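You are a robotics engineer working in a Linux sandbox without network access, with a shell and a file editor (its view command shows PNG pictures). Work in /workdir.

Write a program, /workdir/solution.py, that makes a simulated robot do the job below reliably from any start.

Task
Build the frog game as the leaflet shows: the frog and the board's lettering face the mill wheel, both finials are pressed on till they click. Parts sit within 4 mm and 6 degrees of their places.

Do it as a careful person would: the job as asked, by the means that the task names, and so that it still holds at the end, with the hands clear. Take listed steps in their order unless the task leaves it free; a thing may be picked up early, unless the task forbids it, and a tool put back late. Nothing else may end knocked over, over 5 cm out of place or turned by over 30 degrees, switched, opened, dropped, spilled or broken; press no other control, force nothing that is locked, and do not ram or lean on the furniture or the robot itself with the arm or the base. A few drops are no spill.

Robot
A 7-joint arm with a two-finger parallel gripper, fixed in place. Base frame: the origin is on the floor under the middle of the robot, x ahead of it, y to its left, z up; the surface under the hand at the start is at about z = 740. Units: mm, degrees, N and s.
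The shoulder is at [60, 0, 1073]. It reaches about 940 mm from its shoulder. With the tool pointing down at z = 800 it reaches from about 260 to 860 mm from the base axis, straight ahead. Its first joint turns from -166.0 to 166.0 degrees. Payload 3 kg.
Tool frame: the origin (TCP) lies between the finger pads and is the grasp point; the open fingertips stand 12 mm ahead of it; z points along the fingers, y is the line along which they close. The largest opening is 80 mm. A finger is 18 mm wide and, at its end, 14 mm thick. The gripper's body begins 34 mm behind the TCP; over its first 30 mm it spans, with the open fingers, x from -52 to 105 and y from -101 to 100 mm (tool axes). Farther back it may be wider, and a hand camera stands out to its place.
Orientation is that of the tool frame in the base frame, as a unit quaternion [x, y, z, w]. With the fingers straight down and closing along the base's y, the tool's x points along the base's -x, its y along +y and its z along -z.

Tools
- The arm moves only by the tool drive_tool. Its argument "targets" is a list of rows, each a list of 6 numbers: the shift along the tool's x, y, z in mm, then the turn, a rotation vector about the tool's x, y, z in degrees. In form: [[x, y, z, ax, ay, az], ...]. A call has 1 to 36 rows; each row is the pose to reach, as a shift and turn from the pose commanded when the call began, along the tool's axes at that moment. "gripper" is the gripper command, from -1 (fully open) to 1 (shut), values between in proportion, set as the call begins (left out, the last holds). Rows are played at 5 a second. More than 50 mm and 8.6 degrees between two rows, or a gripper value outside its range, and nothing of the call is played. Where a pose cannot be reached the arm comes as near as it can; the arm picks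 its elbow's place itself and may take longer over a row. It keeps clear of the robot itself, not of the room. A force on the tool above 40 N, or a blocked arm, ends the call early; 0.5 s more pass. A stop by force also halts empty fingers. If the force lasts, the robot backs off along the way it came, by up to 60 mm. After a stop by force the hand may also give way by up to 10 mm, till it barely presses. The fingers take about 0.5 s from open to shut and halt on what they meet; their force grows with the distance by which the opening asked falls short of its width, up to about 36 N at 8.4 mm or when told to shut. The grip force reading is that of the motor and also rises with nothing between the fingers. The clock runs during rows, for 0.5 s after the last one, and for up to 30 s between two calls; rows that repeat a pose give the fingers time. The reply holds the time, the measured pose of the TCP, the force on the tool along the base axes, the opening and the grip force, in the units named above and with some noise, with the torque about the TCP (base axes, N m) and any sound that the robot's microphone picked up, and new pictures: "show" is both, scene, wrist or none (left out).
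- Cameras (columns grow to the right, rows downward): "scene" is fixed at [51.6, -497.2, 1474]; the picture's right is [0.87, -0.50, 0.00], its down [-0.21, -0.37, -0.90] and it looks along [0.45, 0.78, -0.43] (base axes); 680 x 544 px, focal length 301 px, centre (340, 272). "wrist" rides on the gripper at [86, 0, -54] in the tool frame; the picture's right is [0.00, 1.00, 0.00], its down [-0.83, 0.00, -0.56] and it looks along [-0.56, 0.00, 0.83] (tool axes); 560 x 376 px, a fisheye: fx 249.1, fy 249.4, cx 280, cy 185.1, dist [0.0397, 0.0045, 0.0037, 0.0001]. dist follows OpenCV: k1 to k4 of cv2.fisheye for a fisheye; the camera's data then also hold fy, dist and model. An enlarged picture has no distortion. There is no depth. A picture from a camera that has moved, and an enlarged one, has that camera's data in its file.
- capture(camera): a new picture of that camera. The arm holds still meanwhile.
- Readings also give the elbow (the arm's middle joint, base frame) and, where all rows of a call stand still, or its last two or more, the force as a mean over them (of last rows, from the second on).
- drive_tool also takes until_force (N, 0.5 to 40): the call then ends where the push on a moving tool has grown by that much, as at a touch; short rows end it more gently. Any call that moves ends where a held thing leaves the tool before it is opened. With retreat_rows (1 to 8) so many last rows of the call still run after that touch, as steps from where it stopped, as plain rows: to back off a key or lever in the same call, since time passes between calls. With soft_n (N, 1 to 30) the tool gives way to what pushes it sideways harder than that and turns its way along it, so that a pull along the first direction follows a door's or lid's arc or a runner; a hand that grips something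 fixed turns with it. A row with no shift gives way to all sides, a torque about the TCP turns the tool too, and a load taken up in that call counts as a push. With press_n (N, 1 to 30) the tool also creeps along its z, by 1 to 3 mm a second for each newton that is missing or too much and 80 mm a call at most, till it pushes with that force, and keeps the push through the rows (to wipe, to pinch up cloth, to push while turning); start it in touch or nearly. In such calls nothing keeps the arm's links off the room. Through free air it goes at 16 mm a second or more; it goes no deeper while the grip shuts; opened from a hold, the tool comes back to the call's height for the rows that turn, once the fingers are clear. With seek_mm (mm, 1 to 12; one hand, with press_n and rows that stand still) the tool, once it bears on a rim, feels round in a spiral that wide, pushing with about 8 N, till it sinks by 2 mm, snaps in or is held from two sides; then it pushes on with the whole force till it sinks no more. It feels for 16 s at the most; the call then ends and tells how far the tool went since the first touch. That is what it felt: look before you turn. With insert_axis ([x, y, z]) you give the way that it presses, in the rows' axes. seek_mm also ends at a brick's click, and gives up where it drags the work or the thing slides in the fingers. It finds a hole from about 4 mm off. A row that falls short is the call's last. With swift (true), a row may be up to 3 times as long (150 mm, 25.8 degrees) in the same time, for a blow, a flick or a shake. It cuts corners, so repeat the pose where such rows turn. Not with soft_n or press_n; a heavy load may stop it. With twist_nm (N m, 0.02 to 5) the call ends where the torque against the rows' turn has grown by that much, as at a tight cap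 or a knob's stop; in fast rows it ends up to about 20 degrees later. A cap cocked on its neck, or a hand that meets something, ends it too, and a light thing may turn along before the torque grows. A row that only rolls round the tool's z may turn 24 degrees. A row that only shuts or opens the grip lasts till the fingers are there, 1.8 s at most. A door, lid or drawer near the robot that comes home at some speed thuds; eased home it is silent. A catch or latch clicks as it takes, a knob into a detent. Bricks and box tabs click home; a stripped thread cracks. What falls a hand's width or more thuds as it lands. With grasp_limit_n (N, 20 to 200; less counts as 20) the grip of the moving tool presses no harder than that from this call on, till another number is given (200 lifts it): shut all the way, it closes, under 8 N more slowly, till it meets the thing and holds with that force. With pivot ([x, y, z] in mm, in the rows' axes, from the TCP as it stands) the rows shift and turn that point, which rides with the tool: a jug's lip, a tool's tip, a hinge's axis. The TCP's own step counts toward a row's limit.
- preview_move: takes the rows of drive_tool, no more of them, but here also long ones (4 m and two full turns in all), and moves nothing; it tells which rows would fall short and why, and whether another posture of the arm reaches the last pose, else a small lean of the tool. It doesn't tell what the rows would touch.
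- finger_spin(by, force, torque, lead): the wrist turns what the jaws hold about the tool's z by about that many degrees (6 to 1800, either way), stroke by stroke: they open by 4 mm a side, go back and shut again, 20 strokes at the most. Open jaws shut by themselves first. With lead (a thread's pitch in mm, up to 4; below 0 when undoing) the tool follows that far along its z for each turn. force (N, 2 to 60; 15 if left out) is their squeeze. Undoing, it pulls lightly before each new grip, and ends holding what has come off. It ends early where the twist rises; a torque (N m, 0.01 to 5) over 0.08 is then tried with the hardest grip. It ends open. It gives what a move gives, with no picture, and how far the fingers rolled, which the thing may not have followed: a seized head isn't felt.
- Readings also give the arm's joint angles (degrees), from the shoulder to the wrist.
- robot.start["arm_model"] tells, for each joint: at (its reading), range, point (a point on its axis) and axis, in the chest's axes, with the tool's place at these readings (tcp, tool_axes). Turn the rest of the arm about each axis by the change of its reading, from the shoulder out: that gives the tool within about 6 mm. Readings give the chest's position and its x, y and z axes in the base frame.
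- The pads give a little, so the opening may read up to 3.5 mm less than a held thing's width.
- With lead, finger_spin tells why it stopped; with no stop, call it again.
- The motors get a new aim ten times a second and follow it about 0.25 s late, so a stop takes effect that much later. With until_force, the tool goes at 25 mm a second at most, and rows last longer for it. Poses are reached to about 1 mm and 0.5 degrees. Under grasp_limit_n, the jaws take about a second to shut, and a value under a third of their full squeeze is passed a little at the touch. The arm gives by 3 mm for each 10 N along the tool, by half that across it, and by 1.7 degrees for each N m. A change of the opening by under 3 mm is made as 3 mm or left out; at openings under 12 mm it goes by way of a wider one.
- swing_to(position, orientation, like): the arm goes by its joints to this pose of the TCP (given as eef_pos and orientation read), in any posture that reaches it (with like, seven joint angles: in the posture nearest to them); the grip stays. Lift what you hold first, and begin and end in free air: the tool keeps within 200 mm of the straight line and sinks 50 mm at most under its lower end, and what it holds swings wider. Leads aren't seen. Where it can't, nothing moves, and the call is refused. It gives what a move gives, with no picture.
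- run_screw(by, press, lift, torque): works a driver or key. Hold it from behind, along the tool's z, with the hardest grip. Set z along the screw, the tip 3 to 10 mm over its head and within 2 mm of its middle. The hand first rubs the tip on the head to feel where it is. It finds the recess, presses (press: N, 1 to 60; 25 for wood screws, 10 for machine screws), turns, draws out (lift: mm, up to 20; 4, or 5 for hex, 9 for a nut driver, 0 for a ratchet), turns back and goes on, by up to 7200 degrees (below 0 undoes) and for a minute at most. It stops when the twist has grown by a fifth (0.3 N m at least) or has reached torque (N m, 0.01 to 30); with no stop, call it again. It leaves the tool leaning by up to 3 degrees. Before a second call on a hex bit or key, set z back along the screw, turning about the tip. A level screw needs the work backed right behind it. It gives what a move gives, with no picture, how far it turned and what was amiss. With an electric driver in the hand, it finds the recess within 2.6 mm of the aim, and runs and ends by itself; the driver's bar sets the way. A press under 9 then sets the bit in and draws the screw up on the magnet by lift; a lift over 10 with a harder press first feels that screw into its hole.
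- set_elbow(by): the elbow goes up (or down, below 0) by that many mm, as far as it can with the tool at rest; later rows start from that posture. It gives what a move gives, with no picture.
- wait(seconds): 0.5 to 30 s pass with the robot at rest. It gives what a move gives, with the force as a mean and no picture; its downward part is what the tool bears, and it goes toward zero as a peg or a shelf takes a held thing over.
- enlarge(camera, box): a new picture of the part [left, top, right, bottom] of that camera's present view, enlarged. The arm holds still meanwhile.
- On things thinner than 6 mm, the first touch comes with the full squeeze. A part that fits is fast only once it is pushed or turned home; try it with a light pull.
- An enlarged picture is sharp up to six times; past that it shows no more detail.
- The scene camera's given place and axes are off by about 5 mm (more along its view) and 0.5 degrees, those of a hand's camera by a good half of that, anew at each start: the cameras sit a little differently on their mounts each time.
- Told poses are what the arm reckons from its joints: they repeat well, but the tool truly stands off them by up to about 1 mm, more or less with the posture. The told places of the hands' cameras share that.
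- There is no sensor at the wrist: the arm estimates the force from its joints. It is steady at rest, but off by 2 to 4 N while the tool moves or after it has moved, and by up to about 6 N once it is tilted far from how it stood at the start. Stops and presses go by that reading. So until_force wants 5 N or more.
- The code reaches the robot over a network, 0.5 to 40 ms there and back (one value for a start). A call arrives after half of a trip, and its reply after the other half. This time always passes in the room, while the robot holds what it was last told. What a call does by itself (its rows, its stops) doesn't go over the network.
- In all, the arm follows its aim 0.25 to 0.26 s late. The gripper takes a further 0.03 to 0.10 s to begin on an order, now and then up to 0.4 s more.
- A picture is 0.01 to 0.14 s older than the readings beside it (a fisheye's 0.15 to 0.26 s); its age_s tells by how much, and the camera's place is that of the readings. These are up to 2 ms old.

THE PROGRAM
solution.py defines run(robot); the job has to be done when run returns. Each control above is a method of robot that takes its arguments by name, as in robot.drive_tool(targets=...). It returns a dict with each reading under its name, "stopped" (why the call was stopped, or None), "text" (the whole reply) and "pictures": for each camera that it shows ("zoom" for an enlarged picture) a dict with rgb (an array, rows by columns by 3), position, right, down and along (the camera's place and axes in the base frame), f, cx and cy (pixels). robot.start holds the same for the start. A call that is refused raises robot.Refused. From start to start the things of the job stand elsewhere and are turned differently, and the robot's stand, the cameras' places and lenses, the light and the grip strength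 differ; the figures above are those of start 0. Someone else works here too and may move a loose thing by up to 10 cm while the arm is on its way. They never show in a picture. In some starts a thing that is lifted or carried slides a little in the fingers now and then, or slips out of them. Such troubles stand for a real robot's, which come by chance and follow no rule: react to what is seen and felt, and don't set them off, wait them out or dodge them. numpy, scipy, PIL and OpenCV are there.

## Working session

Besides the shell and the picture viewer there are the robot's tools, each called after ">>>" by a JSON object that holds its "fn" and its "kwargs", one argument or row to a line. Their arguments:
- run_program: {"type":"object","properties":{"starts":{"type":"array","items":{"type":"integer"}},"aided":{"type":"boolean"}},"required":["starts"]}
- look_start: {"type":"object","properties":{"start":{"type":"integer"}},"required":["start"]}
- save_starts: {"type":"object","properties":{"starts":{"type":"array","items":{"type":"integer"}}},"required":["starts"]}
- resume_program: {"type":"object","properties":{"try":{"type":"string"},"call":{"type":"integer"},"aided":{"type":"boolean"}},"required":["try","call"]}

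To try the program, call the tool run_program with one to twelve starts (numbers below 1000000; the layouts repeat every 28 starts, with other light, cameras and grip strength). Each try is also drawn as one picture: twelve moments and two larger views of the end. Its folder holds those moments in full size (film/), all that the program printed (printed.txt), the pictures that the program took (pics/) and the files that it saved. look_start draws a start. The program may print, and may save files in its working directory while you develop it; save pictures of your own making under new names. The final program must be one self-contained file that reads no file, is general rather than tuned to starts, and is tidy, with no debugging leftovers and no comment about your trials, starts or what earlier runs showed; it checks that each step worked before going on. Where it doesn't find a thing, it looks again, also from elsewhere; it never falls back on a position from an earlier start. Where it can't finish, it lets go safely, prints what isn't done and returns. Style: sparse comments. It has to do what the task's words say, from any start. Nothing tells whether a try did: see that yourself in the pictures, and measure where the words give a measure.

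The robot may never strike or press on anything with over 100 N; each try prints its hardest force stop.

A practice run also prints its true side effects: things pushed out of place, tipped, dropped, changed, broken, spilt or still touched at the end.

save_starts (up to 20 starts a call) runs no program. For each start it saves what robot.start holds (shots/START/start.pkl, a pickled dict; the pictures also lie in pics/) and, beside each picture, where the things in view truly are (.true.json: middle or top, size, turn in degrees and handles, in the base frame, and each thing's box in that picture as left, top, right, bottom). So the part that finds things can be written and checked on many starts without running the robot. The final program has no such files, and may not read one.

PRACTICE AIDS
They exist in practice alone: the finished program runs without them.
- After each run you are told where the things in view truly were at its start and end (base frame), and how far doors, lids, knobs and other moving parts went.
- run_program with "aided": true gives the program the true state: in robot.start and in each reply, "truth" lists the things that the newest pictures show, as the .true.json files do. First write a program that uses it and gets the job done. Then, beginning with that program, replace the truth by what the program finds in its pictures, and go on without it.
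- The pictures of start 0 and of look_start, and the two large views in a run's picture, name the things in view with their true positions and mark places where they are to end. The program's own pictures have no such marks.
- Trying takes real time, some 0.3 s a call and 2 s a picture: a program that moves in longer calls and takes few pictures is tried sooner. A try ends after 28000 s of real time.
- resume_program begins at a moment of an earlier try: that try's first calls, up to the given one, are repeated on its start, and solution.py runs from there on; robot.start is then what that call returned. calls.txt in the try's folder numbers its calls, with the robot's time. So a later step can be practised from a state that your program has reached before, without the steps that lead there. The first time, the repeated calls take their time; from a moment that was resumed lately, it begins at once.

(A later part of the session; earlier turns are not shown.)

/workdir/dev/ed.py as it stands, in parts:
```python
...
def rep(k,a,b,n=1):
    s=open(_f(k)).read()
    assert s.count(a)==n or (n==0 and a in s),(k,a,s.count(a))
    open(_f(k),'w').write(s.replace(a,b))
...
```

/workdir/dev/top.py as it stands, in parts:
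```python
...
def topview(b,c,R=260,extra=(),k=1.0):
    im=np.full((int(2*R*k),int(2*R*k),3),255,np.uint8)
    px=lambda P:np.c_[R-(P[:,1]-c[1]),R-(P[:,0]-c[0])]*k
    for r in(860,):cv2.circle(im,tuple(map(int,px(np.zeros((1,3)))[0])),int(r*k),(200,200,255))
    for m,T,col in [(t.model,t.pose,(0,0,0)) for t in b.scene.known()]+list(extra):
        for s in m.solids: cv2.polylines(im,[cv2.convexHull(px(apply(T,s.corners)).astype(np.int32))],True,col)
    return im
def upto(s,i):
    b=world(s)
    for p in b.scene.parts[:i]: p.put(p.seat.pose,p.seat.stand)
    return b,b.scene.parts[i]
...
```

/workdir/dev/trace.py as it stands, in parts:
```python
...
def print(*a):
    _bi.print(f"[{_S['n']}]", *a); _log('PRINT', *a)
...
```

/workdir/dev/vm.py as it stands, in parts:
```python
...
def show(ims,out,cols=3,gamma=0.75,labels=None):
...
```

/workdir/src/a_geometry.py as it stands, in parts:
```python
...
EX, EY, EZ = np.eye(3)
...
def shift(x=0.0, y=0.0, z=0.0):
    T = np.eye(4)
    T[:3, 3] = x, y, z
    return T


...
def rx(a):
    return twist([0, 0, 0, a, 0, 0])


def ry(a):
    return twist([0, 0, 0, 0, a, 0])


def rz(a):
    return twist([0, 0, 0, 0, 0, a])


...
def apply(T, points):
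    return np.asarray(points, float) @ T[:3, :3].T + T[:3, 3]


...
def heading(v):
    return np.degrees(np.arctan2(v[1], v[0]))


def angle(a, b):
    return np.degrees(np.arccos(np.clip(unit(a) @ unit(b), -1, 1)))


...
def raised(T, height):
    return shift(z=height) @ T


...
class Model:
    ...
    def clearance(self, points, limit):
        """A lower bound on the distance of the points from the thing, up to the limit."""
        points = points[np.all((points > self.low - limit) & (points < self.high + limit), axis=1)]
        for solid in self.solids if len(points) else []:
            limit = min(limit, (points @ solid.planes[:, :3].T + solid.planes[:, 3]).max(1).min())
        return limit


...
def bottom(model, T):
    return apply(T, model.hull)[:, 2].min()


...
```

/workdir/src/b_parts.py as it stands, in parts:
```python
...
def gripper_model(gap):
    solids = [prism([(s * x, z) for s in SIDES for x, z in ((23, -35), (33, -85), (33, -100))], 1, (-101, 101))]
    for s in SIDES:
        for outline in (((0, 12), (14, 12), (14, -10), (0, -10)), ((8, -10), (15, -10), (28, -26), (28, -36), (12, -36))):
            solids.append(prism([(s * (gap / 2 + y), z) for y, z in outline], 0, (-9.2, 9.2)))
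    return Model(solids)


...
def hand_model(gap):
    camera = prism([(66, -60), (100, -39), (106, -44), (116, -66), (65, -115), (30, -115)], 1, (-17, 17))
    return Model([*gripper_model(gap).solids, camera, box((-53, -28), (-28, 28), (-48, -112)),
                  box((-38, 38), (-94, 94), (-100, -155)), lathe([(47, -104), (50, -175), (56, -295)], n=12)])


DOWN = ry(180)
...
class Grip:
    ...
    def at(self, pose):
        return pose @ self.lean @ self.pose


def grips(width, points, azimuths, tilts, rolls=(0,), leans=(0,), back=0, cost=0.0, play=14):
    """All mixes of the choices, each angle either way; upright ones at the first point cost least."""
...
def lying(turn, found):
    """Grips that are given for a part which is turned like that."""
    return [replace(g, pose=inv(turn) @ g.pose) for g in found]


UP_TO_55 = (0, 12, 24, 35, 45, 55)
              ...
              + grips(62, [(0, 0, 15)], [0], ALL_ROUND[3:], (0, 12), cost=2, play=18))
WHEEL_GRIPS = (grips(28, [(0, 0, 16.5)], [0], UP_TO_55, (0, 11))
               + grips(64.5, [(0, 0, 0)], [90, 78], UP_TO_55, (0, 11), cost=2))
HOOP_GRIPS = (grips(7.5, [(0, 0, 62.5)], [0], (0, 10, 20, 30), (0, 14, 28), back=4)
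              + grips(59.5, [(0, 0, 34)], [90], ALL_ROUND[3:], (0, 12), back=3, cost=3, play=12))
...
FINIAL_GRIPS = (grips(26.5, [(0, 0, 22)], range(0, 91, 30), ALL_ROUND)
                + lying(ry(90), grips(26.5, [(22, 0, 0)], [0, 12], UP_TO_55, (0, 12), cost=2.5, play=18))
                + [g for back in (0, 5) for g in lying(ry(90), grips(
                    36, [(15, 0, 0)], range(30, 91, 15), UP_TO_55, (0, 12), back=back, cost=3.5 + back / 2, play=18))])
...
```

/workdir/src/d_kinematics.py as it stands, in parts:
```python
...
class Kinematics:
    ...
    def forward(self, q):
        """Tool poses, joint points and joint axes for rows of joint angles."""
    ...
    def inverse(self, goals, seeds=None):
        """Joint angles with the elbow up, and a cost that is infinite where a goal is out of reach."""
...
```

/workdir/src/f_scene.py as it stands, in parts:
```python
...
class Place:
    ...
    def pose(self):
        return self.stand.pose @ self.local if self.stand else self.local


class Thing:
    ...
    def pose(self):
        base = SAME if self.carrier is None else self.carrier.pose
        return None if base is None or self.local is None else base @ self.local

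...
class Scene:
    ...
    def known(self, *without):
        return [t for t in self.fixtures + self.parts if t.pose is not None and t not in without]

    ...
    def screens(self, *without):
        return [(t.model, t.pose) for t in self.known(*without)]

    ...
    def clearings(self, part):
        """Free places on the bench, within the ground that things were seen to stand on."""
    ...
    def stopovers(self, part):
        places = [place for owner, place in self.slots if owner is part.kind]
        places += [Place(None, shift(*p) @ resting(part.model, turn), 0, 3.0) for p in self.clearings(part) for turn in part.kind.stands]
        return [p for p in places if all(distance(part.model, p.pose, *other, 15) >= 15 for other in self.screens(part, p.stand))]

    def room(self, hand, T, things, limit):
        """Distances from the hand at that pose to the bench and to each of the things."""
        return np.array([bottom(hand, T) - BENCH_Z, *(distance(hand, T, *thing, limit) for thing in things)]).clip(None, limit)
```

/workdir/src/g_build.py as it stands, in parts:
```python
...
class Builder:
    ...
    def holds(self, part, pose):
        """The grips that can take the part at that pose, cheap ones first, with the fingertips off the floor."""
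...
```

```bash
cd /workdir && cat src/g_build.py
```

```text
# ---------------------------------------------------------------- the job

HOVER = 55.0


@dataclass
class Move:
    grip: Grip
    place: Place
    cost: float


class Builder:
    def __init__(self, robot):
        self.arm = Arm(robot)
        self.scene = Scene(self.arm)
        self.kinematics = self.arm.kinematics

    def must(self, went_well):
        part = self.scene.held()
        if part and self.arm.gap < 3:
            part.lose()
            raise Trouble("it slipped out of the fingers")
        if not went_well:
            raise Trouble(f"the arm was stopped: {self.arm.stopped}")

    def aloft(self, T, extra=0.0):
        """The pose over T at which the hand and its load pass over everything on the bench."""
        scene, part = self.scene, self.scene.held()
        skyline = max([BENCH_Z + 135] + [top(t.model, t.pose) for t in scene.known(part, scene.leaflet)])
        lowest = min(bottom(hand_model(80), T), bottom(part.model, T @ part.local) if part else np.inf)
        return raised(T, max(0.0, skyline + 25 + extra - lowest))

    def travel(self, goal):
        """Goes up, and over everything to above the goal."""
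        arm, part, leaflet = self.arm, self.scene.held(), self.scene.leaflet
        load = [(hand_model(80), SAME)] + ([(part.model, part.local)] if part else [])
        seeds = np.array([arm.joints, self.kinematics.inverse([goal])[0][0]])
        for extra, inward in ((0, 0), (25, 0), (25, 30), (60, 30), (110, 60), (160, 120)):
            ends = [self.aloft(T, extra) for T in (arm.pose, goal)]
            ends = [shift(*-inward * unit(T[:3, 3] * [1, 1, 0])) @ T for T in ends]
            joints, cost = self.kinematics.inverse(ends, seeds)
            path = self.kinematics.forward(np.linspace(*joints, 16))[0]
            gaps = [min(distance(m, T @ local, leaflet.model, leaflet.pose, 25) for m, local in load)
                    for T in path] if leaflet.pose is not None else [25]
            sag = max(self.aloft(T)[2, 3] - T[2, 3] for T in path)
            if np.isfinite(cost[1]) and sag < 10 and min(gaps) >= min(gaps[0], gaps[-1]) - 2:
                break
        else:
            raise Trouble("there is no free way there")
        if ends[0][2, 3] > arm.pose[2, 3] + 3:
            self.must(arm.follow(line(arm.pose, self.aloft(arm.pose), 30) + line(self.aloft(arm.pose), ends[0], 30)))
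        self.must(arm.swing(joints[1]))
        if extra:
            self.must(arm.drive(self.aloft(goal)))

    def vantages(self, target, choices, height=1150.0):
        """Reachable tool poses that look at the target, for pairs of a turn and a tilt of the hand."""
        poses = []
        for turn, tilt in choices:
            R = rz(heading(target - self.kinematics.shoulder) + turn) @ ry(tilt) @ DOWN
            ray = apply(R @ ry(-24), EZ)
            poses.append(shift(*(target + ray * (height - target[2]) / ray[2])) @ R @ shift(*-self.arm.mount[:3, 3]))
        return [T for T, cost in zip(poses, self.kinematics.inverse(poses)[1]) if np.isfinite(cost)]

    def find(self, thing):
        """Looks for a thing from here, then from elsewhere."""
        scene, arm = self.scene, self.arm
        ahead = apply(rz(heading(arm.pose[:3, 3])), [650, 0, BENCH_Z])
        middle = ahead if scene.table.pose is None else scene.table.pose[:3, 3]
        if thing is scene.leaflet:
            thing.hint = middle + 300 * unit(middle * [1, 1, 0])
        centre, radius = (middle, 560) if thing.hint is None else (thing.hint, 250 + thing.model.radius)
        if scene.spot(thing, centre, radius):
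            return
        sweep = [apply(rz(heading(middle) + a), [r, 0, BENCH_Z]) for a, r in ((0, 680), (-28, 680), (25, 700), (-50, 560))]
        for target in sweep if thing.hint is None else [thing.hint, *sweep]:
            for T in self.vantages(target, ((0, 10), (180, 25), (90, 10), (-90, 10), (0, -10)))[:2]:
                self.travel(T)
                if scene.spot(thing, target, 400):
                    return
        raise Trouble(f"the {thing.name} is nowhere to be seen")

    def calibrate(self):
        """Views the table from several sides to learn how the camera sits on the hand."""
        arm, table, views = self.arm, self.scene.table, []
        for choices in (((100, 0), (80, 10), (60, 0)), ((180, 25), (140, 25)), ((-100, 0), (-80, 10), (-60, 0)),
                        ((0, -12),), ((0, 18), (0, 8), (0, 0))):
            for T in self.vantages(table.middle, choices, 1130)[:1]:
                self.travel(T)
                views.append(arm.zoom(table.middle, 190))
        pose, strain = calibrate(arm.camera, TABLE.model, table.pose, views)
        if strain > 6:
            arm.camera.error = SAME
            table.lose()
            raise Trouble("the views of the game table don't agree")
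        table.put(pose)

    def survey(self):
        scene = self.scene
        self.find(scene.table)
        self.calibrate()
        for thing in scene.fixtures + scene.parts:
            if thing.pose is None:
                self.find(thing)

    def effort(self, poses, lift):
        """The cost of reaching each pose and the one that far above it."""
        if not poses:
            return [], np.zeros(0)
        joints, cost = self.kinematics.inverse(poses)
        return joints, cost + self.kinematics.inverse(list(map(raised, poses, np.broadcast_to(lift, len(poses)))), joints)[1]

    def crowding(self, T, joints, gap, things, least=1.0):
        """The cost of how near the hand and wrist come to things on the way down to the pose."""
        hand, room = hand_model(round(gap)), 12
        for height in (0, 15, 40, 90, 160):
            room = np.minimum(room, self.scene.room(hand, raised(T, height), things, 12))
            if room.min() < least:
                return np.inf
        _, (points,), (axes,) = self.kinematics.forward(joints[None])
        wrist = np.array([points[5] + k * 55 * axes[5] - back * axes[4] for k in (-1, 0, 1) for back in (0, 90, 180)])
        if any(model.clearance(apply(inv(P), wrist), 70) < 60 + least for model, P in things):
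            return np.inf
        return 2 * np.sum((1 - room / 12) ** 2)

    def holds(self, part, pose):
        """The grips that can take the part at that pose, cheap ones first, with the fingertips off the floor."""
        scene, others = self.scene, self.scene.screens(part)
        found = [g for g in part.kind.grips if (T := pose @ g.pose)[2, 2] < -0.55 and abs(T[2, 1]) < 0.5]
        joints, costs = self.effort([g.at(pose) for g in found], HOVER)
        costs += [g.cost for g in found]
        for k in np.argsort(costs)[:np.isfinite(costs).sum()]:
            grip, fingers = found[k], gripper_model(round(found[k].opening))
            least = max(0.0, bottom(part.model, pose) + 2 - bottom(fingers, pose @ grip.pose))
            for short in np.arange(least, 11.5, 2.5):
                if scene.room(fingers, raised(grip.at(pose), short), others, 2).min() >= 1:
                    grip = replace(grip, pose=inv(pose) @ raised(pose @ grip.pose, short), by_tips=short > 7)
                    cost = costs[k] + (short - least) / 3 + self.crowding(grip.at(pose), joints[k], grip.opening, [*others, (part.model, pose)])
                    if np.isfinite(cost):
                        yield replace(grip, cost=cost)
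                    break

    def plan(self, part, places, pose=None):
        """A cheap move to one of the places, for the part lying at the pose or else as it is held."""
        held, others = pose is None, self.scene.screens(part)
        options = iter([Grip(inv(part.local), self.arm.gap)]) if held else self.holds(part, pose)
        places = [replace(p, local=p.local @ turn) for p in places for turn in part.kind.alike]
        best = Move(None, None, np.inf)
        while places and not best.grip and (batch := list(itertools.islice(options, 12))):
            pairs = [(g, p, T) for p in places for g in batch if (T := p.pose @ g.pose)[2, 2] < -0.45 and abs(T[2, 1]) < 0.6]
            joints, costs = self.effort([T for _, _, T in pairs], [p.depth + (10 if held else 25) for _, p, _ in pairs])
            costs += [g.cost + p.cost + 2 * abs(T[2, 1]) for g, p, T in pairs]
            for k in np.argsort(costs)[:300]:
                grip, place, T = pairs[k]
                if costs[k] < best.cost - 0.1:
                    cost = costs[k] + self.crowding(T, joints[k], grip.width + 10, others, -1.5 if held else 1.0)
                    best = min(best, Move(grip, place, cost), key=lambda move: move.cost)
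        return best if best.grip else None

    def route(self, part, pose):
        """The next move toward the seat: straight there, or else by way of places for a new grip."""
        goals, spare = [part.seat], None
        for _ in range(3):
            if spare is not None:
                onward = [(p, self.plan(part, goals, p.pose)) for p in spare]
                goals = [replace(p, cost=p.cost + move.cost) for p, move in onward if move]
            if move := self.plan(part, goals, pose):
                return move
            spare = self.scene.stopovers(part) if spare is None else [p for p, move in onward if not move]
        raise Trouble("there is no way to move it")

    def share_seats(self, part):
        """Lets twins trade seats if that makes for easier moves."""
        def cost(part, seat):
            move = self.plan(part, [seat], part.pose)
            return move.cost if move else 15

        for twin in self.scene.known(part):
            if twin.kind is part.kind and not twin.seated:
                if cost(part, twin.seat) + cost(twin, part.seat) < cost(part, part.seat) + cost(twin, twin.seat) - 0.5:
                    part.seat, twin.seat = twin.seat, part.seat

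    def walled_in(self, part):
        """Whether a part that can be taken now would be out of reach once its turn has come."""
        def cost():
            return min((grip.cost for grip in itertools.islice(self.holds(part, part.pose), 6)), default=np.inf)

        now = cost()
        earlier = {p: (p.carrier, p.local) for p in self.scene.parts if p.kind is not FINIAL}
        for p in earlier:
            p.carrier, p.local = p.seat.stand, p.seat.local
        later = cost()
        for p in earlier:
            p.carrier, p.local = earlier[p]
        return later > now + 4

    def pick(self, part, grip):
        arm, scene = self.arm, self.scene
        self.travel(grip.at(part.pose))
        if scene.refresh():
            raise Trouble("something was moved")
        self.must(arm.drive(raised(grip.at(part.pose), HOVER), 12, gripper=1 - grip.opening / 40))
        scene.measure(part)
        self.must(arm.settle(grip.at(part.pose), (35, 4, 0)))
        arm.set_gap(0)
        if abs(arm.gap - grip.width) > 3.5:
            arm.set_gap(grip.opening)
            raise Trouble("the fingers did not close on it")
        place = Place(part.carrier, part.local, 0)
        way = 24 * (part.pose @ grip.lean @ inv(part.pose))[:3, 2]
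        part.put(part.pose @ grip.lean, arm)
        part.gripped = gripped = part.local
        start = arm.pose
        self.must(arm.drive(shift(*way) @ start, 6))
        scene.measure_held(part)
        if apart(inv(gripped), inv(part.local))[0] > 7:
            arm.drive(start, 3, until_force=7)
            self.release(part, place)
            raise Trouble("it slid in the fingers")

    def release(self, part, place):
        arm = self.arm
        arm.set_gap(arm.gap + 10)
        part.put(place.pose, place.stand)
        self.must(arm.follow([arm.pose @ shift(z=-8)] + line(arm.pose @ shift(z=-8), raised(arm.pose, HOVER), 15)))

    def lower(self, aim, depth):
        """Lines up over a place and goes down till the part bears on something."""
        arm = self.arm
        if arm.settle(aim, depth + np.array([9, 5.5, 2.5])):
            way = [arm.pose]
            for height, step in ((max(depth - 5, 1), 1), (np.clip(depth - 5, 1, 12), 5), (-3, 1.5)):
                way += line(way[-1], raised(aim, height), step)
            arm.follow(way[1:], until_force=7)
        self.must(True)

    def lodge(self, part, place):
        arm, scene, depth, clicks = self.arm, self.scene, place.depth, self.arm.clicks
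        self.travel(place.pose @ inv(part.local))
        if scene.refresh():
            raise Trouble("something was moved")
        before = part.local
        scene.measure_held(part)
        if apart(before, part.local)[1] > 8:
            raise Trouble("it turned in the fingers")
        self.must(arm.drive(raised(place.pose @ inv(part.local), depth + 16), 12))
        for offset in sorted(grid(2.7, 1.3), key=norm):
            if place.stand:
                scene.measure_stand(place.stand, arm.zoom(apply(place.pose, [0, 0, min(depth - 20, 0)]), 70))
            self.lower(shift(*offset) @ place.pose @ inv(part.local), depth)
            short = part.pose[2, 3] - place.pose[2, 3] > 3
            scene.measure_held(part, short)
            off, turned = part.pose[:3, 3] - place.pose[:3, 3], apart(place.pose, part.pose)[1]
            if norm(off[:2]) < 5 and turned < 8 and (off[2] < 3 or not short):
                break
            self.must(arm.rise(place.pose[2, 3] + depth + 14 - part.pose[2, 3], 8))
        else:
            raise Trouble("it doesn't go into its place")
        part.clicked = arm.clicks > clicks
        self.release(part, part.seat if place.stand is part.seat.stand else place)

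    def press(self, part):
        """Pushes a finial down with the shut fingertips till it clicks."""
        arm, scene, clicks = self.arm, self.scene, self.arm.clicks
        crown = apply(part.pose, [0, 0, 34])
        poses = [shift(*crown) @ rz(heading(crown)) @ ry(-lean) @ rz(a) @ DOWN @ shift(z=-12)
                 for lean in (0, 8, 16) for a in range(0, 360, 30)]
        joints, costs = self.effort(poses, 60)
        costs += [angle(T[:3, 2], -EZ) / 5 + self.crowding(T, q, 0, scene.screens(part)) for T, q in zip(poses, joints)]
        touch = inv(part.pose) @ poses[np.argmin(costs)]
        self.travel(part.pose @ touch)
        if scene.refresh():
            raise Trouble("something was moved")
        arm.set_gap(0)
        self.must(arm.settle(part.pose @ touch, (20, 12)))
        rest = arm.push
        arm.drive(raised(part.pose @ touch, -5), 2, until_force=12)
        for _ in range(12):
            if arm.clicks > clicks or arm.push - rest > 30 or not arm.rise(-2.5, 1.5):
                break
        part.clicked = arm.clicks > clicks
        self.must(arm.rise(HOVER + 10, 10))
        if not part.clicked:
            raise Trouble("it did not click")

    def inspect(self, parts, here):
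        """Makes sure that parts sit in their seats, looking from other sides at those in doubt."""
        scene, table = self.scene, self.scene.table
        doubtful = [part for part in parts if not (here and scene.confirm(part))]
        front = heading(table.pose[:3, 1]) - heading(table.middle - self.kinematics.shoulder)
        for turn in (0, 70, -70, 140, -140):
            if doubtful:
                target = np.mean([part.middle for part in doubtful], axis=0)
                for T in self.vantages(target, [(front + turn + a, tilt) for a in (0, 25, -25) for tilt in (0, 12, -12)], 1130)[:1]:
                    self.travel(T)
                    scene.refresh()
                    scene.measure_stand(table, self.arm.zoom(table.middle, 190))
                    doubtful = [part for part in doubtful if not scene.confirm(part)]
        for part in doubtful:
            print(f"{part.name}: it is not in its place")
            part.lose()
        return not doubtful

    def advance(self, part):
        """Takes the next step toward seating the part."""
        scene = self.scene
        for thing in scene.fixtures + [part]:
            if thing.pose is None:
                self.find(thing)
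        if part.seated:
            return self.press(part)
        pose = None if part is scene.held() else part.pose
        move = self.route(part, pose)
        if pose is not None:
            return self.pick(part, move.grip)
        self.lodge(part, move.place)
        if part.seated:
            self.inspect([part], here=True)

    def install(self, part):
        troubles = 0
        while not part.done and troubles < 4:
            try:
                self.advance(part)
            except Trouble as trouble:
                print(f"{part.name}: {trouble}")
                troubles += 1

    def build(self):
        self.survey()
        scene = self.scene
        for part in scene.parts:
            self.install(part)
            if scene.held() or (part.kind is POST and not part.done):
                return
        self.inspect([part for part in scene.parts if part.done], here=False)
        print([part.name for part in scene.parts if not part.done])


def run(robot):
    Builder(robot).build()
```

```bash
cd /workdir && cat mk.sh lg.sh fv.sh && cat dev/trace.py dev/res.py dev/ed.py dev/ld.py dev/pl.py dev/t1.py && ls runs dev
```

```text
#!/bin/bash
cd /workdir; cat src/[a-z]_*.py > solution.py
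[ "$1" = final ] || cat dev/trace.py $@ >> solution.py
python3 -c "
import time;t=time.time()
exec(open('/workdir/solution.py').read());print('ok',round(time.time()-t,1))"
#!/bin/bash
# brief log
grep -v "^  ok\|wait 0\|^ROUTE" $1/log.txt | grep "^[A-Z]\|FIT\|settled\|stopped\|until_force': [1-8]\|sound\|REFUSED\|->" | sed 's/the force on the tool changed.*pose now lies/../; s/array//g; s/  */ /g; s/ goal \[.*\] q/ q/' | cut -c1-${2:-170}
#!/bin/bash
d=$1; shift; fs=""; for i in "$@"; do fs="$fs $d/f$(printf %03d $i).jpg"; done
python3 - $fs <<'P'
import sys,cv2
sys.path.insert(0,'/workdir/dev')
from vm import show
f=sys.argv[1:]
show([cv2.imread(x)[...,::-1] for x in f],'/workdir/v/a.jpg',min(3,len(f)) if len(f)!=4 else 2,labels=[x[-7:-4] for x in f])
P


# ================= practice-only tracing
import pickle as _pk, time as _tm, traceback as _tb, sys as _sys, builtins as _bi, os as _os
np.set_printoptions(precision=2, suppress=True, linewidth=200)
_S = dict(n=0, t=0, k=0, truth=[], b=None, depth=0, f=None, quiet=0, fits=[])
def _log(*a):
    if _S['f'] is None: _S['f'] = open('log.txt', 'w')
    _bi.print(*a, file=_S['f'], flush=True)
def print(*a):
    _bi.print(f"[{_S['n']}]", *a); _log('PRINT', *a)
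class _Robot:
    def __init__(s, r): s.r = r; s.start = r.start; s.Refused = r.Refused
    def __getattr__(s, name):
        def call(**kw):
            try: r = getattr(s.r, name)(**kw)
            except s.r.Refused as e:
                _log('  REFUSED', name, e); raise
            _S['n'] += 1
            if r.get('truth'): _S['truth'] = r['truth']
            if 'eef_pos' in r:
                _S['t'] = r['time']
                o = {k: (round(v, 2) if isinstance(v, float) else v) for k, v in kw.items() if k not in ('targets', 'position', 'orientation', 'like')}
                snd = ['sound', r['heard']] if 'heard' in r else []
                _log(f"  #{_S['n']} {r['time']:.0f}s {name[:5]}", len(kw.get('targets', [])), o, r['eef_pos'], 'F', r['wrist_force'], 'g', r['finger_gap'], r['stopped'] or '', *snd)
            return r
        return call
def _overlay(view, m, T, screens):
    im = view.lens['rgb'].copy()
    i, o = visible_edges(m, T, view, screens)
    for u, oo in zip(view.project(apply(T, m.points[i])), o):
        cv2.circle(im, (int(u[0] * 16), int(u[1] * 16)), 12, (0, 255, 255) if oo else (0, 0, 255), -1, cv2.LINE_AA, 4)
    return im
def _name(m):
    return next((k.name for k in (TABLE, RACK, HOLDER, LEAFLET, FROG, WHEEL, HOOP, POST, BACK, SIDE, FINIAL) if k.model is m), 'stand')
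def _report(tag, model, guess, f, views, screens, pivot=None):
    if f.pose is None: _log(' ', tag, _name(model), 'none'); return
    _S['k'] += 1
    P = shift(*apply(f.pose, model.middle)) if pivot is None else pivot
    c = apply(f.pose, model.middle)
    tr = min([t for t in _S['truth'] if t['name'] == _name(model)], key=lambda t: norm(t['centre'] - c), default='')
    if tr: tr = f"{(tr['centre'] - c).round(1)} {tr['yaw']:.0f}/{tr.get('tilt')}"
    _log(f"  FIT{_S['k']} {tag} {_name(model)} q={f.quality:.2f}/{f.merit:.2f} n={f.count}", c.round(), f"{heading(f.pose[:3, 0]):.0f}/{angle(f.pose[:3, 2], EZ):.0f}", 'd', '' if guess is None else untwist(inv(P) @ f.pose @ inv(guess) @ P).round(1), 'tr', tr)
    cv2.imwrite(f"f{_S['k']:03d}.jpg", _overlay(views[-1], model, f.pose, screens)[..., ::-1], [1, 80])
    b = _S['b']
    _pk.dump(dict(tag=tag, name=_name(model), guess=guess, pose=f.pose, T=b.arm.pose, gap=b.arm.gap, error=b.arm.camera.error, call=_S['n'],
                  things=[(t.name, t.pose) for t in b.scene.fixtures + b.scene.parts],
                  views=[dict(v.lens, rgb=cv2.imencode('.jpg', v.lens['rgb'][..., ::-1], [1, 96, cv2.IMWRITE_JPEG_SAMPLING_FACTOR, cv2.IMWRITE_JPEG_SAMPLING_FACTOR_444])[1]) for v in views]), open(f"f{_S['k']:03d}.pkl", 'wb'))
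_fit, _search = fit, search
def fit(model, guess, views, sigma, screens=(), pivot=None, **kw):
    f = _fit(model, guess, views, sigma, screens, pivot, **kw)
    tag = _sys._getframe(1).f_code.co_name
    _S['fits'].append((f, views, screens))
    if tag == 'refresh' and (f.quality > .5 or f.count <= 30): _log('  ok', _name(model), f'{f.quality:.2f}', f.count, np.array(apart(guess, f.pose)))
    elif not _S['quiet']: _report(tag, model, guess, f, views, screens, pivot)
    return f
def search(model, rests, radius, views, screens, *a):
    _S['quiet'] += 1; f = _search(model, rests, radius, views, screens, *a); _S['quiet'] -= 1
    _report('search', model, None, f, views, screens)
    return f
def _multi(name):
    fn = getattr(Scene, name)
    def w(self, part, *a):
        g = part.pose; _S['fits'] = []; _S['quiet'] += 1
        try: r = fn(self, part, *a)
        finally: _S['quiet'] -= 1
        F = _S['fits']
        f = max(F, key=lambda f: f[0].quality) if name == 'confirm' else min(F, key=lambda f: sum(apart(f[0].pose, part.pose)))
        _report(name, part.model, g, *f, None if name == 'confirm' else self.arm.pose)
        if name == 'confirm' and not r: _log('UNCONFIRMED')
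        if name != 'confirm' and f is not F[0]: _log(f'SLID from {F[0][0].merit:.2f}')
        return r
    setattr(Scene, name, w)
_multi('confirm'); _multi('measure_held')
_cal = calibrate
def calibrate(camera, *a, **k):
    r = _cal(camera, *a, **k); _log('CAL', untwist(camera.error), r[0][:3, 3], r[1]); return r
def _wrap(cls, name):
    fn = getattr(cls, name, None)
    if fn is None: return
    def w(self, *a, **k):
        if cls is Builder: _S['b'] = self
        pass
        _log(name.upper(), *[x.name for x in a if isinstance(x, Thing)]); t = _tm.process_time()
        r = fn(self, *a, **k)
        if name == 'route': _log('  ->', None if r is None else (round(float(r.cost), 1), r.grip.pose[:3, 3].round(1), r.grip.pose[:3, 2], r.grip.pose[:3, 0].round(), r.grip.opening, r.place.stand and r.place.stand.name, r.place.pose[:3, 3].round()), f'{_tm.process_time() - t:.1f}s')
        return r
    setattr(cls, name, w)
for _n in 'build find route pick lodge press inspect survey'.split(): _wrap(Builder, _n)
_settle = Arm.settle
def _s(self, goal, heights):
    r = _settle(self, goal, heights); _log('  settled', self.pose[:3, 3] - goal[:3, 3], untwist(inv(goal) @ self.pose)[3:], 'goal', goal[:3, 3], 'q', self.joints.round(0)); return r
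Arm.settle = _s
_run = run
def run(robot):
    t = _tm.time()
    try: _run(_Robot(robot))
    except Exception: print(_tb.format_exc()[-500:])
    print(f"end {_S['t']:.0f}s real {_tm.time() - t:.0f}s cpu {_tm.process_time():.0f}s")
import sys,re,glob
for d in sys.argv[1:]:
    L=open(d+'/log.txt').read().split('\n')
    out=[];cur=None
    for l in L:
        if l.startswith('LODGE'): out.append([l[6:8],0,''])
        elif out and "'until_force': 7" in l: out[-1][1]+=1
        elif out and l.startswith('SLID'): out[-1][2]+='s'
        elif out and l.startswith('UNCONF'): out[-1][2]+='u'
    print(d.split('/')[-1],' '.join(f'{a}{b}{c}' for a,b,c in out))
    for l in open(d+'/printed.txt'): print('    ',l.rstrip()[:170])
import re,glob
def _f(k): return glob.glob(f'/workdir/src/{k}_*.py')[0] if len(k)==1 else '/workdir/'+k
def rep(k,a,b,n=1):
    s=open(_f(k)).read()
    assert s.count(a)==n or (n==0 and a in s),(k,a,s.count(a))
    open(_f(k),'w').write(s.replace(a,b))
def fn(k,name,text):
    """replace a def (top level or method) by text"""
    s=open(_f(k)).read()
    ms=list(re.finditer(r'^( *)def '+name+r'\(',s,re.M));assert len(ms)==1,(name,len(ms))
    m=ms[0];ind=len(m[1])
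    e=re.compile(r'\n+ {0,%d}[^ \n]'%ind).search(s,m.end())
    end=e.start() if e else len(s.rstrip('\n'))
    start=m.start()
    if not text.strip(): start=len(s[:start].rstrip('\n'))
    open(_f(k),'w').write(s[:start]+text.strip('\n')+s[end:])
import sys,pickle,glob,time
sys.path.insert(0,'/workdir/dev')
for _f in sorted(glob.glob('/workdir/src/[a-z]_*.py')): exec(open(_f).read())
from vm import show
np.set_printoptions(precision=2,suppress=True,linewidth=170)
KIND={k.name:k for k in (TABLE,RACK,HOLDER,LEAFLET,FROG,WHEEL,HOOP,POST,BACK,SIDE,FINIAL)}
def load(run,k):
    d=pickle.load(open(glob.glob(f'/workdir/runs/{run}/f{k:03d}.pkl')[0],'rb'))
    cam=Camera();cam.error=d['error']
    d['views']=[View(dict(v,rgb=cv2.imdecode(v['rgb'],1)[...,::-1].copy()),cam,[(gripper_model(round(d['gap'])),d['T'])]) for v in d['views']]
    ref=d['guess'] if d['guess'] is not None else d['pose']
    d['screens']=[(KIND[n].model,T) for n,T in d['things'] if T is not None and not(n==d['name'] and apart(T,ref)[0]<20)]
    return d
def overlay(view,items,screens=(),s=1):
    im=cv2.resize(view.lens['rgb'],None,fx=s,fy=s,interpolation=cv2.INTER_CUBIC).copy()
    for m,T in items:
        i,o=visible_edges(m,T,view,screens)
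        for u,oo in zip(view.project(apply(T,m.points[i])),o):
            u=(u+.5)*s-.5
            cv2.circle(im,(int(u[0]*16),int(u[1]*16)),10,(0,255,255) if oo else (0,0,255),-1,cv2.LINE_AA,4)
    return im
from ld import *
import json
def world(s):
    st=pickle.load(open(f'/workdir/shots/{s}/start.pkl','rb'))
    class R:
        start=st
        def capture(s,camera): return st
    b=Builder(R());sc=b.scene
    tr=[]
    for f in glob.glob(f'/workdir/shots/{s}/pics/*.true.json'):
        j=json.load(open(f));tr+=j if isinstance(j,list) else j['things']
    tr=list({(t['name'],tuple(t['centre'])):t for t in tr}.values())
    def P(t):
        T=shift(*t['centre'])@rz(t['yaw'])
        if t['name']=='mill wheel': return T
        if t['name']=='finial': T=T@ry(90)
        return T@shift(z=-t['size'][2]/2)
    by=lambda n:[P(t) for t in tr if t['name']==n]
    sc.table.put(by('game table')[0])
    if by('back board'): sc.rack.put(by('back board')[0]@inv(sc.parts[6].local))
    h=by('hoop')
    if len(h)==2: H=h[0].copy();H[:3,3]=(h[0][:3,3]+h[1][:3,3])/2;sc.holder.put(H@shift(0,30,-5.5))
    sc.leaflet.put(pickle.load(open('/workdir/dev/leaf.pkl','rb'))[s])
    for p,T in zip(sc.parts[:1],by('frog')): p.put(raised(T,.5))
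    for p,T in zip(sc.parts[1:2],by('mill wheel')): p.put(raised(T,.4))
    for p,T in zip(sc.parts[-2:],by('finial')): p.put(T)
    for t in sc.known(): sc.ground+=list(apply(t.pose,t.model.hull)[:,:2])
    return b
def tell(b,p):
    t=time.time();out=f' {p.name[:2]} '
    try: c=b.route(p,p.pose)
    except Trouble: return out+f'NONE({time.time()-t:.0f}s)'
    out+='%.0f:%d%s'%(c.cost,angle(c.grip.at(p.pose)[:3,2],-EZ)+.5,'L'*int(c.grip.lean[2,2]<.999))
    if c.place.stand is not p.seat.stand: out+=f'[w{c.grip.width:.0f} via {c.place.stand and c.place.stand.name} {angle(c.place.pose[:3,2],EZ):.0f} {time.time()-t:.0f}s]'
    return out
if __name__=='__main__':
  for s in map(int,sys.argv[1:]) if sys.argv[1:] else range(28):
    b=world(s);out=f'{s:2d}:'
    for p in b.scene.parts:
        if p.kind is POST or p.kind is BACK:
            for f in b.scene.parts[-2:]:
                if b.walled_in(f):
                    m=b.plan(f,b.scene.stopovers(f),f.pose);out+=f' EARLY {m.cost:.0f}';f.put(m.place.pose)
        b.share_seats(p)
        out+=f' {p.name[:4]} ?' if p.pose is None else tell(b,p)
        p.put(p.seat.pose,p.seat.stand)
    print(out,flush=True)
from top import *
for s,i,j in((0,9,0),(2,10,0),(3,1,1),(10,10,10)):
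    b,_=upto(s,j);p=b.scene.parts[i];pose=p.pose
    G=[g for g in p.kind.grips if (T:=pose@g.pose)[2,2]<-.55 and abs(T[2,1])<.5]
    q,c=b.kinematics.inverse([g.at(pose) for g in G]);_,c2=b.effort([g.at(pose) for g in G],55)
    print(s,len(G),np.isfinite(c).sum(),np.isfinite(c2).sum(), b.kinematics.shoulder)
    names=['bench']+[t.name for t in b.scene.known()];R=[]
    for g,qq,cc in zip(G,q,c):
        if np.isfinite(cc):
            T=g.at(pose);T=raised(T,max(0,742-bottom(gripper_model(round(g.opening)),T)))
            r=np.min([b.scene.room(hand_model(round(g.opening)),raised(T,h),b.scene.screens(),12) for h in(0,15,40,90,160)],0)
            R.append((r.min().round(1),names[r.argmin()],g.width,round(angle(T[:3,2],-EZ)),round(heading(T[:3,0])),qq.round()))
    for r in sorted(R,key=lambda r:-r[0])[:4]: print('   ',*r)
print(b.kinematics.limits)
dev:
base0.py
col.py
colours.py
det.py
ed.py
fix7.npy
held.py
ld.py
leaf.pkl
m_more.py
m_parts.py
m_table.py
pl.py
res.py
shape.py
t.py
t1.py
top.py
trace.py
tri.py
vm.py

runs:
003_start26
004_start7
005_start7
006_start7
007_start7
008_start0
008_start1
008_start13
008_start14
008_start19
008_start2
008_start21
008_start25
008_start26
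008_start3
008_start4
008_start5
009_start26
010_start1
010_start7
011_start7
012_start3
012_start4
013_start3
013_start4
014_start0
```

View /workdir/start0/pics/000_scene.png

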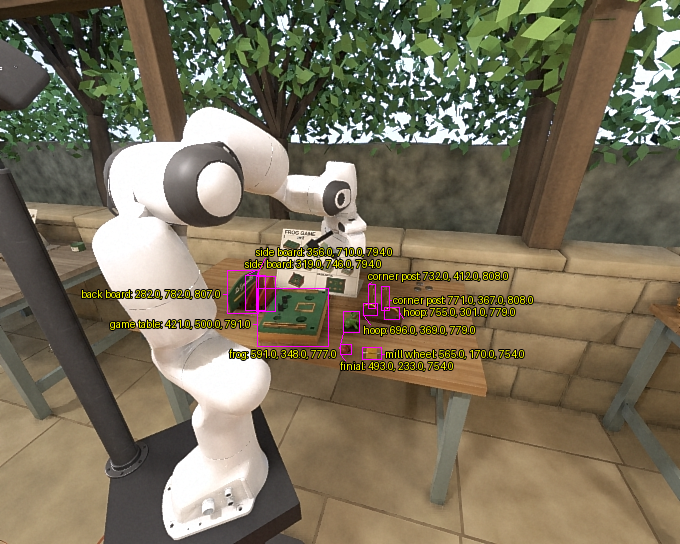

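```bash
cd /workdir/dev && cat top.py && time python3 t1.py
```

```text
from pl import *
def topview(b,c,R=260,extra=(),k=1.0):
    im=np.full((int(2*R*k),int(2*R*k),3),255,np.uint8)
    px=lambda P:np.c_[R-(P[:,1]-c[1]),R-(P[:,0]-c[0])]*k
    for r in(860,):cv2.circle(im,tuple(map(int,px(np.zeros((1,3)))[0])),int(r*k),(200,200,255))
    for m,T,col in [(t.model,t.pose,(0,0,0)) for t in b.scene.known()]+list(extra):
        for s in m.solids: cv2.polylines(im,[cv2.convexHull(px(apply(T,s.corners)).astype(np.int32))],True,col)
    return im
def upto(s,i):
    b=world(s)
    for p in b.scene.parts[:i]: p.put(p.seat.pose,p.seat.stand)
    return b,b.scene.parts[i]
if __name__=='__main__':
  ims=[]
  for s,i in((0,9),(2,10),(3,1),(10,10),(13,6),(14,8)):
    b,p=upto(s,i);H=list(b.holds(p,p.pose))
    print(s,p.name,p.middle,norm(p.middle[:2]).round(),len(H),[(g.width,round(g.cost)) for g in H[:5]])
    ims.append(topview(b,p.middle,extra=[(p.model,p.pose,(255,0,0))]))
  show(ims,'/workdir/v/a.jpg',3,1,labels=[0,2,3,10,13,14])
0 1416 474 474 [  60.1    0.1 1072.7]
    -3.4 finial 26.5 45 169 [38. 78.  3. 46. 51. 56. 29.]
    -6.4 game table 36 12 15 [  45.   78.    1.   41.   12.   56. -156.]
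    -6.4 game table 36 12 15 [  45.   76.    1.   42.   12.   56. -156.]
    -7.9 game table 36 17 -120 [ 44.  74.   1.  48.  18.  51. -27.]
2 1416 625 624 [  60.     -0.19 1073.1 ]
    5.2 bench 36 12 35 [  59.   62.   -1.   70.   -7.   36. -151.]
    5.2 bench 36 12 50 [  58.   62.   -0.   72.   -3.   35. -170.]
    5.2 bench 36 12 65 [  57.   62.    0.   72.    2.   34. -189.]
    3.7 game table 36 24 50 [  58.   59.   -1.   82.   -9.   15. -164.]
3 264 62 62 [  60.     0.  1072.9]
    2.0 bench 64.5 16 -100 [ 30.  80.   0.  39.   2.  45. -50.]
    -2.3 corner post 28 16 170 [30. 77.  0. 43.  1. 44. 38.]
    -2.3 corner post 28 16 -10 [  30.   77.    0.   43.    1.   44. -142.]
    -2.4 corner post 64.5 16 -112 [ 31.  80.  -0.  39.  -2.  45. -35.]
10 1416 42 42 [  59.9     0.01 1073.  ]
    2.5 bench 36 45 19 [  35.   86.   -8.   39.  -27.   13. -137.]
    2.5 bench 36 45 34 [  33.   86.    1.   42.    1.    7. -182.]
    2.0 bench 36 46 19 [  32.   90.    3.   36.    3.    8. -176.]
    2.0 bench 36 45 34 [  33.   90.    1.   36.    1.   10. -182.]
[[-164.  -99. -164.    6. -164.  -33. -209.]
 [ 164.   99.  164.  174.  164.  179.  119.]]
real	0m10.762s
user	0m10.798s
sys	0m0.084s
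```

```bash
cd /workdir/dev && cat > t1.py <<'E'
from top import *
ims=[]
for s,i,j in((3,1,1),(0,9,0)):
    b,_=upto(s,j);p=b.scene.parts[i];pose=p.pose
    H=list(b.holds(p,p.pose));print(s,len(H),[(g.width,round(g.cost,1)) for g in H[:5]], p.pose)
    print('clearings',b.scene.clearings(p),len(b.scene.stopovers(p)))
    G=[g for g in p.kind.grips if (T:=pose@g.pose)[2,2]<-.55 and abs(T[2,1])<.5]
    q,c=b.kinematics.inverse([g.at(pose) for g in G])
    names=['bench']+[t.name for t in b.scene.known()];R=[]
    for g,qq,cc in zip(G,q,c):
        if np.isfinite(cc):
            T=g.at(pose);T=raised(T,max(0,742-bottom(gripper_model(round(g.opening)),T)))
            r=np.min([b.scene.room(hand_model(round(g.opening)),raised(T,h),b.scene.screens(),12) for h in(0,15,40,90,160)],0)
            _, (points,), (axes,) = b.kinematics.forward(qq[None])
            wrist = np.array([points[5] + k * 55 * axes[5] - back * axes[4] for k in (-1, 0, 1) for back in (0, 90, 180)])
            w=min((t.model.clearance(apply(inv(t.pose),wrist),100),t.name) for t in b.scene.known())
            R.append((r.min().round(1),names[r.argmin()],g.width,round(angle(T[:3,2],-EZ)),round(heading(T[:3,0])),qq.round(),w,r.round(),T,g))
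    R=sorted(R,key=lambda r:-r[0])
    for r in R[:3]: print('   ',*r[:-2])
    ims.append(topview(b,p.middle,200,extra=[(p.model,p.pose,(255,0,0)),(hand_model(round(R[0][-1].opening)),R[0][-2],(0,0,255))],k=1.6))
show(ims,'/workdir/v/a.jpg',2,1)
E
python3 t1.py
```

```text
3 0 [] [[  0.98   0.17   0.   787.  ]
 [ -0.17   0.98   0.   426.  ]
 [  0.     0.     1.   754.4 ]
 [  0.     0.     0.     1.  ]]
clearings [array([624., 143., 740.]), array([804., 443., 740.]), array([204., 523., 740.])] 12
    2.0 bench 64.5 16 -100 [ 30.  80.   0.  39.   2.  45. -50.] (np.float64(55.57660005019352), 'corner post') [ 2. 12. 12. 12. 12. 12.  4. 12. 12. 12.  4. 12. 12. 12. 12. 12.]
    -2.3 corner post 28 16 170 [30. 77.  0. 43.  1. 44. 38.] (np.float64(73.16111087365346), 'corner post') [11. 10. 12. 12. 12. 12.  4. 12. 12. 12. -2. 12. 12. 12. 12. 12.]
    -2.3 corner post 28 16 -10 [  30.   77.    0.   43.    1.   44. -142.] (np.float64(73.15751728760722), 'corner post') [11. 12. 12. 12. 12. 12.  4. 12. 12. 12. -2. 12. 12. 12. 12. 12.]
0 0 [] [[  0.     0.5    0.87 599.28]
 [ -0.     0.87  -0.5  603.5 ]
 [ -1.     0.     0.   754.  ]
 [  0.     0.     0.     1.  ]]
clearings [array([221., 580., 740.]), array([661., 220., 740.]), array([481., 300., 740.])] 27
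    -3.4 finial 26.5 45 169 [38. 78.  3. 46. 51. 56. 29.] (np.float64(76.30623488094004), 'frog') [ 2.  0. 12. 12.  9. 12. 12. 12. 12. 12. 12. 12. 12. 12. -3. 12.]
    -6.4 game table 36 12 15 [  45.   78.    1.   41.   12.   56. -156.] (100, 'back board') [ 2. -6. 12. 12. -1. 12. 12. 12. 12. 12. 12. 12. 12. 12.  5. 12.]
    -6.4 game table 36 12 15 [  45.   76.    1.   42.   12.   56. -156.] (100, 'back board') [ 2. -6. 12. 12. -1. 12. 12. 12. 12. 12. 12. 12. 12. 12.  6. 12.]
```

View /workdir/v/a.jpg

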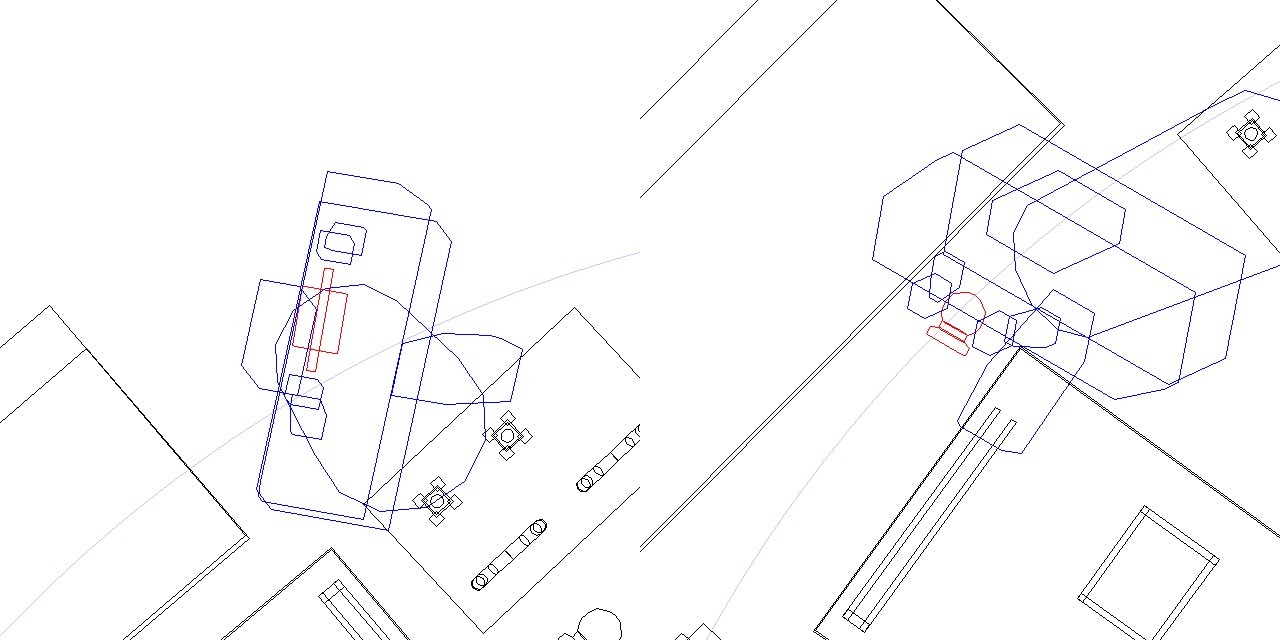

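```bash
cd /workdir && cat > /tmp/e.py <<'E'
import sys;sys.path.insert(0,'/workdir/dev')
from ed import *
rep('b','''WHEEL_GRIPS = (grips(28, [(0, 0, 16.5)], [0], UP_TO_55, (0, 11))
''','''WHEEL_GRIPS = (grips(28, [(0, 0, 16.5)], [0], UP_TO_55, (0, 11))
               + grips(28, [(-8, 0, 16.5), (8, 0, 16.5)], [0], range(0, 31, 6), (0, 7, 14), cost=1.5)
''')
rep('b','''                + lying(ry(90), grips(26.5, [(22, 0, 0)], [0, 12], UP_TO_55, (0, 12), cost=2.5, play=18))
''','''                + [g for back, play in ((0, 18), (4, 18), (2, 28)) for g in lying(ry(90), grips(
                    26.5, [(22, 0, 0)], [0, 12], UP_TO_55, (0, 12), back=back, cost=2.5 + back / 2, play=play))]
''')
E
python3 /tmp/e.py && cd dev && python3 t1.py && time python3 pl.py 0 3
```

```text
3 2 [(28, np.float64(4.6)), (28, np.float64(4.6))] [[  0.98   0.17   0.   787.  ]
 [ -0.17   0.98   0.   426.  ]
 [  0.     0.     1.   754.4 ]
 [  0.     0.     0.     1.  ]]
clearings [array([624., 143., 740.]), array([804., 443., 740.]), array([204., 523., 740.])] 12
    2.0 bench 64.5 16 -100 [ 30.  80.   0.  39.   2.  45. -50.] (np.float64(55.57660005019352), 'corner post') [ 2. 12. 12. 12. 12. 12.  4. 12. 12. 12.  4. 12. 12. 12. 12. 12.]
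    1.8 corner post 28 19 170 [31. 78. -1. 42. -8. 42. 45.] (np.float64(68.90459922797106), 'corner post') [12. 12. 12. 12. 12. 12.  5. 12. 12. 12.  2. 12. 12. 12. 12. 12.]
    1.8 corner post 28 19 -10 [  31.   78.   -1.   42.   -8.   42. -135.] (np.float64(68.89238579220182), 'corner post') [12. 12. 12. 12. 12. 12.  5. 12. 12. 12.  2. 12. 12. 12. 12. 12.]
0 0 [] [[  0.     0.5    0.87 599.28]
 [ -0.     0.87  -0.5  603.5 ]
 [ -1.     0.     0.   754.  ]
 [  0.     0.     0.     1.  ]]
clearings [array([221., 580., 740.]), array([661., 220., 740.]), array([481., 300., 740.])] 27
    -3.4 finial 26.5 45 169 [38. 78.  3. 46. 51. 56. 29.] (np.float64(76.30623488094004), 'frog') [ 2.  0. 12. 12.  9. 12. 12. 12. 12. 12. 12. 12. 12. 12. -3. 12.]
    -6.4 game table 36 12 15 [  45.   78.    1.   41.   12.   56. -156.] (100, 'back board') [ 2. -6. 12. 12. -1. 12. 12. 12. 12. 12. 12. 12. 12. 12.  5. 12.]
    -6.4 game table 36 12 15 [  45.   76.    1.   42.   12.   56. -156.] (100, 'back board') [ 2. -6. 12. 12. -1. 12. 12. 12. 12. 12. 12. 12. 12. 12.  6. 12.]
 0: fr 1:0 mi 1:0 ho 3:28 ho 0:10 co 0:0 co 1:12 ba 0:8 si 1:0 si 1:8 fi NONE(29s) fi 11:0[w26 via None 90 22s]
 3: fr 1:0 mi 6:19 ho 3:28 ho 0:10 co 0:0 co 0:0 ba 0:0 si 1:8 si 0:0 fi 3:45 fi 4:35
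real	1m38.650s
user	1m38.330s
sys	0m0.504s
```

```bash
cd /workdir/dev && cat > t2.py <<'E'
from top import *
b,_=upto(0,0);p=b.scene.parts[9];pose=p.pose
rng=np.random.default_rng(0)
N=6000
X=np.c_[rng.uniform(-30,30,N),rng.uniform(-60,60,N),rng.uniform(-30,30,N),rng.uniform(0,7,N),rng.uniform(36,56,N)]
Ts=[pose@inv(ry(90))@shift(22,0,0)@rz(a)@ry(t)@rx(r)@shift(z=k)@DOWN for a,t,r,k,o in X]
Ts=[T if T[2,0]>0 else T@rz(180) for T in Ts]
q,c=b.kinematics.inverse(Ts)
names=['bench']+[t.name for t in b.scene.known()];R=[]
for x,T,cc in zip(X,Ts,c):
    if np.isfinite(cc):
        up=max(0,742-bottom(gripper_model(round(x[4])),T));T=raised(T,up)
        r=b.scene.room(hand_model(round(x[4])),T,b.scene.screens(),12)
        if r.min()>-3:
            r=np.min([b.scene.room(hand_model(round(x[4])),raised(T,h),b.scene.screens(),12) for h in(0,15,40,90,160)],0)
            R.append((r[1:].min().round(1),names[1+r[1:].argmin()],x.round(),round(up,1),round(cc,1)))
for r in sorted(R,key=lambda r:-r[0])[:14]: print(*r)
E
time python3 t2.py
```

```text
3.6 game table [28. 16. 26.  5. 52.] 13.7 0.4
3.1 game table [28. 20. 29.  6. 52.] 14.4 0.5
1.5 finial [26. 14. 22.  4. 37.] 9.3 0.4
1.3 leaflet [20. 22. 26.  7. 42.] 10.0 0.4
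1.0 finial [20. 23. 27.  5. 38.] 11.3 0.3
0.7 finial [25. 15. 26.  3. 38.] 11.6 0.1
0.2 game table [27. 10. 22.  5. 42.] 8.8 0.1
0.1 finial [23. 18. 27.  3. 38.] 13.0 0.1
-0.1 game table [14. 30. 27.  3. 42.] 13.0 0.7
-0.2 game table [22. 18. 26.  2. 53.] 16.5 0.1
-0.2 game table [24. 12. 22.  4. 47.] 11.3 0.1
-0.2 game table [19. 23. 29.  1. 43.] 16.1 0.1
-0.2 leaflet [14. 28. 23.  6. 48.] 10.1 1.1
-0.3 game table [21. 20. 29.  1. 41.] 16.1 0.1
real	0m6.201s
user	0m6.315s
sys	0m0.064s
```

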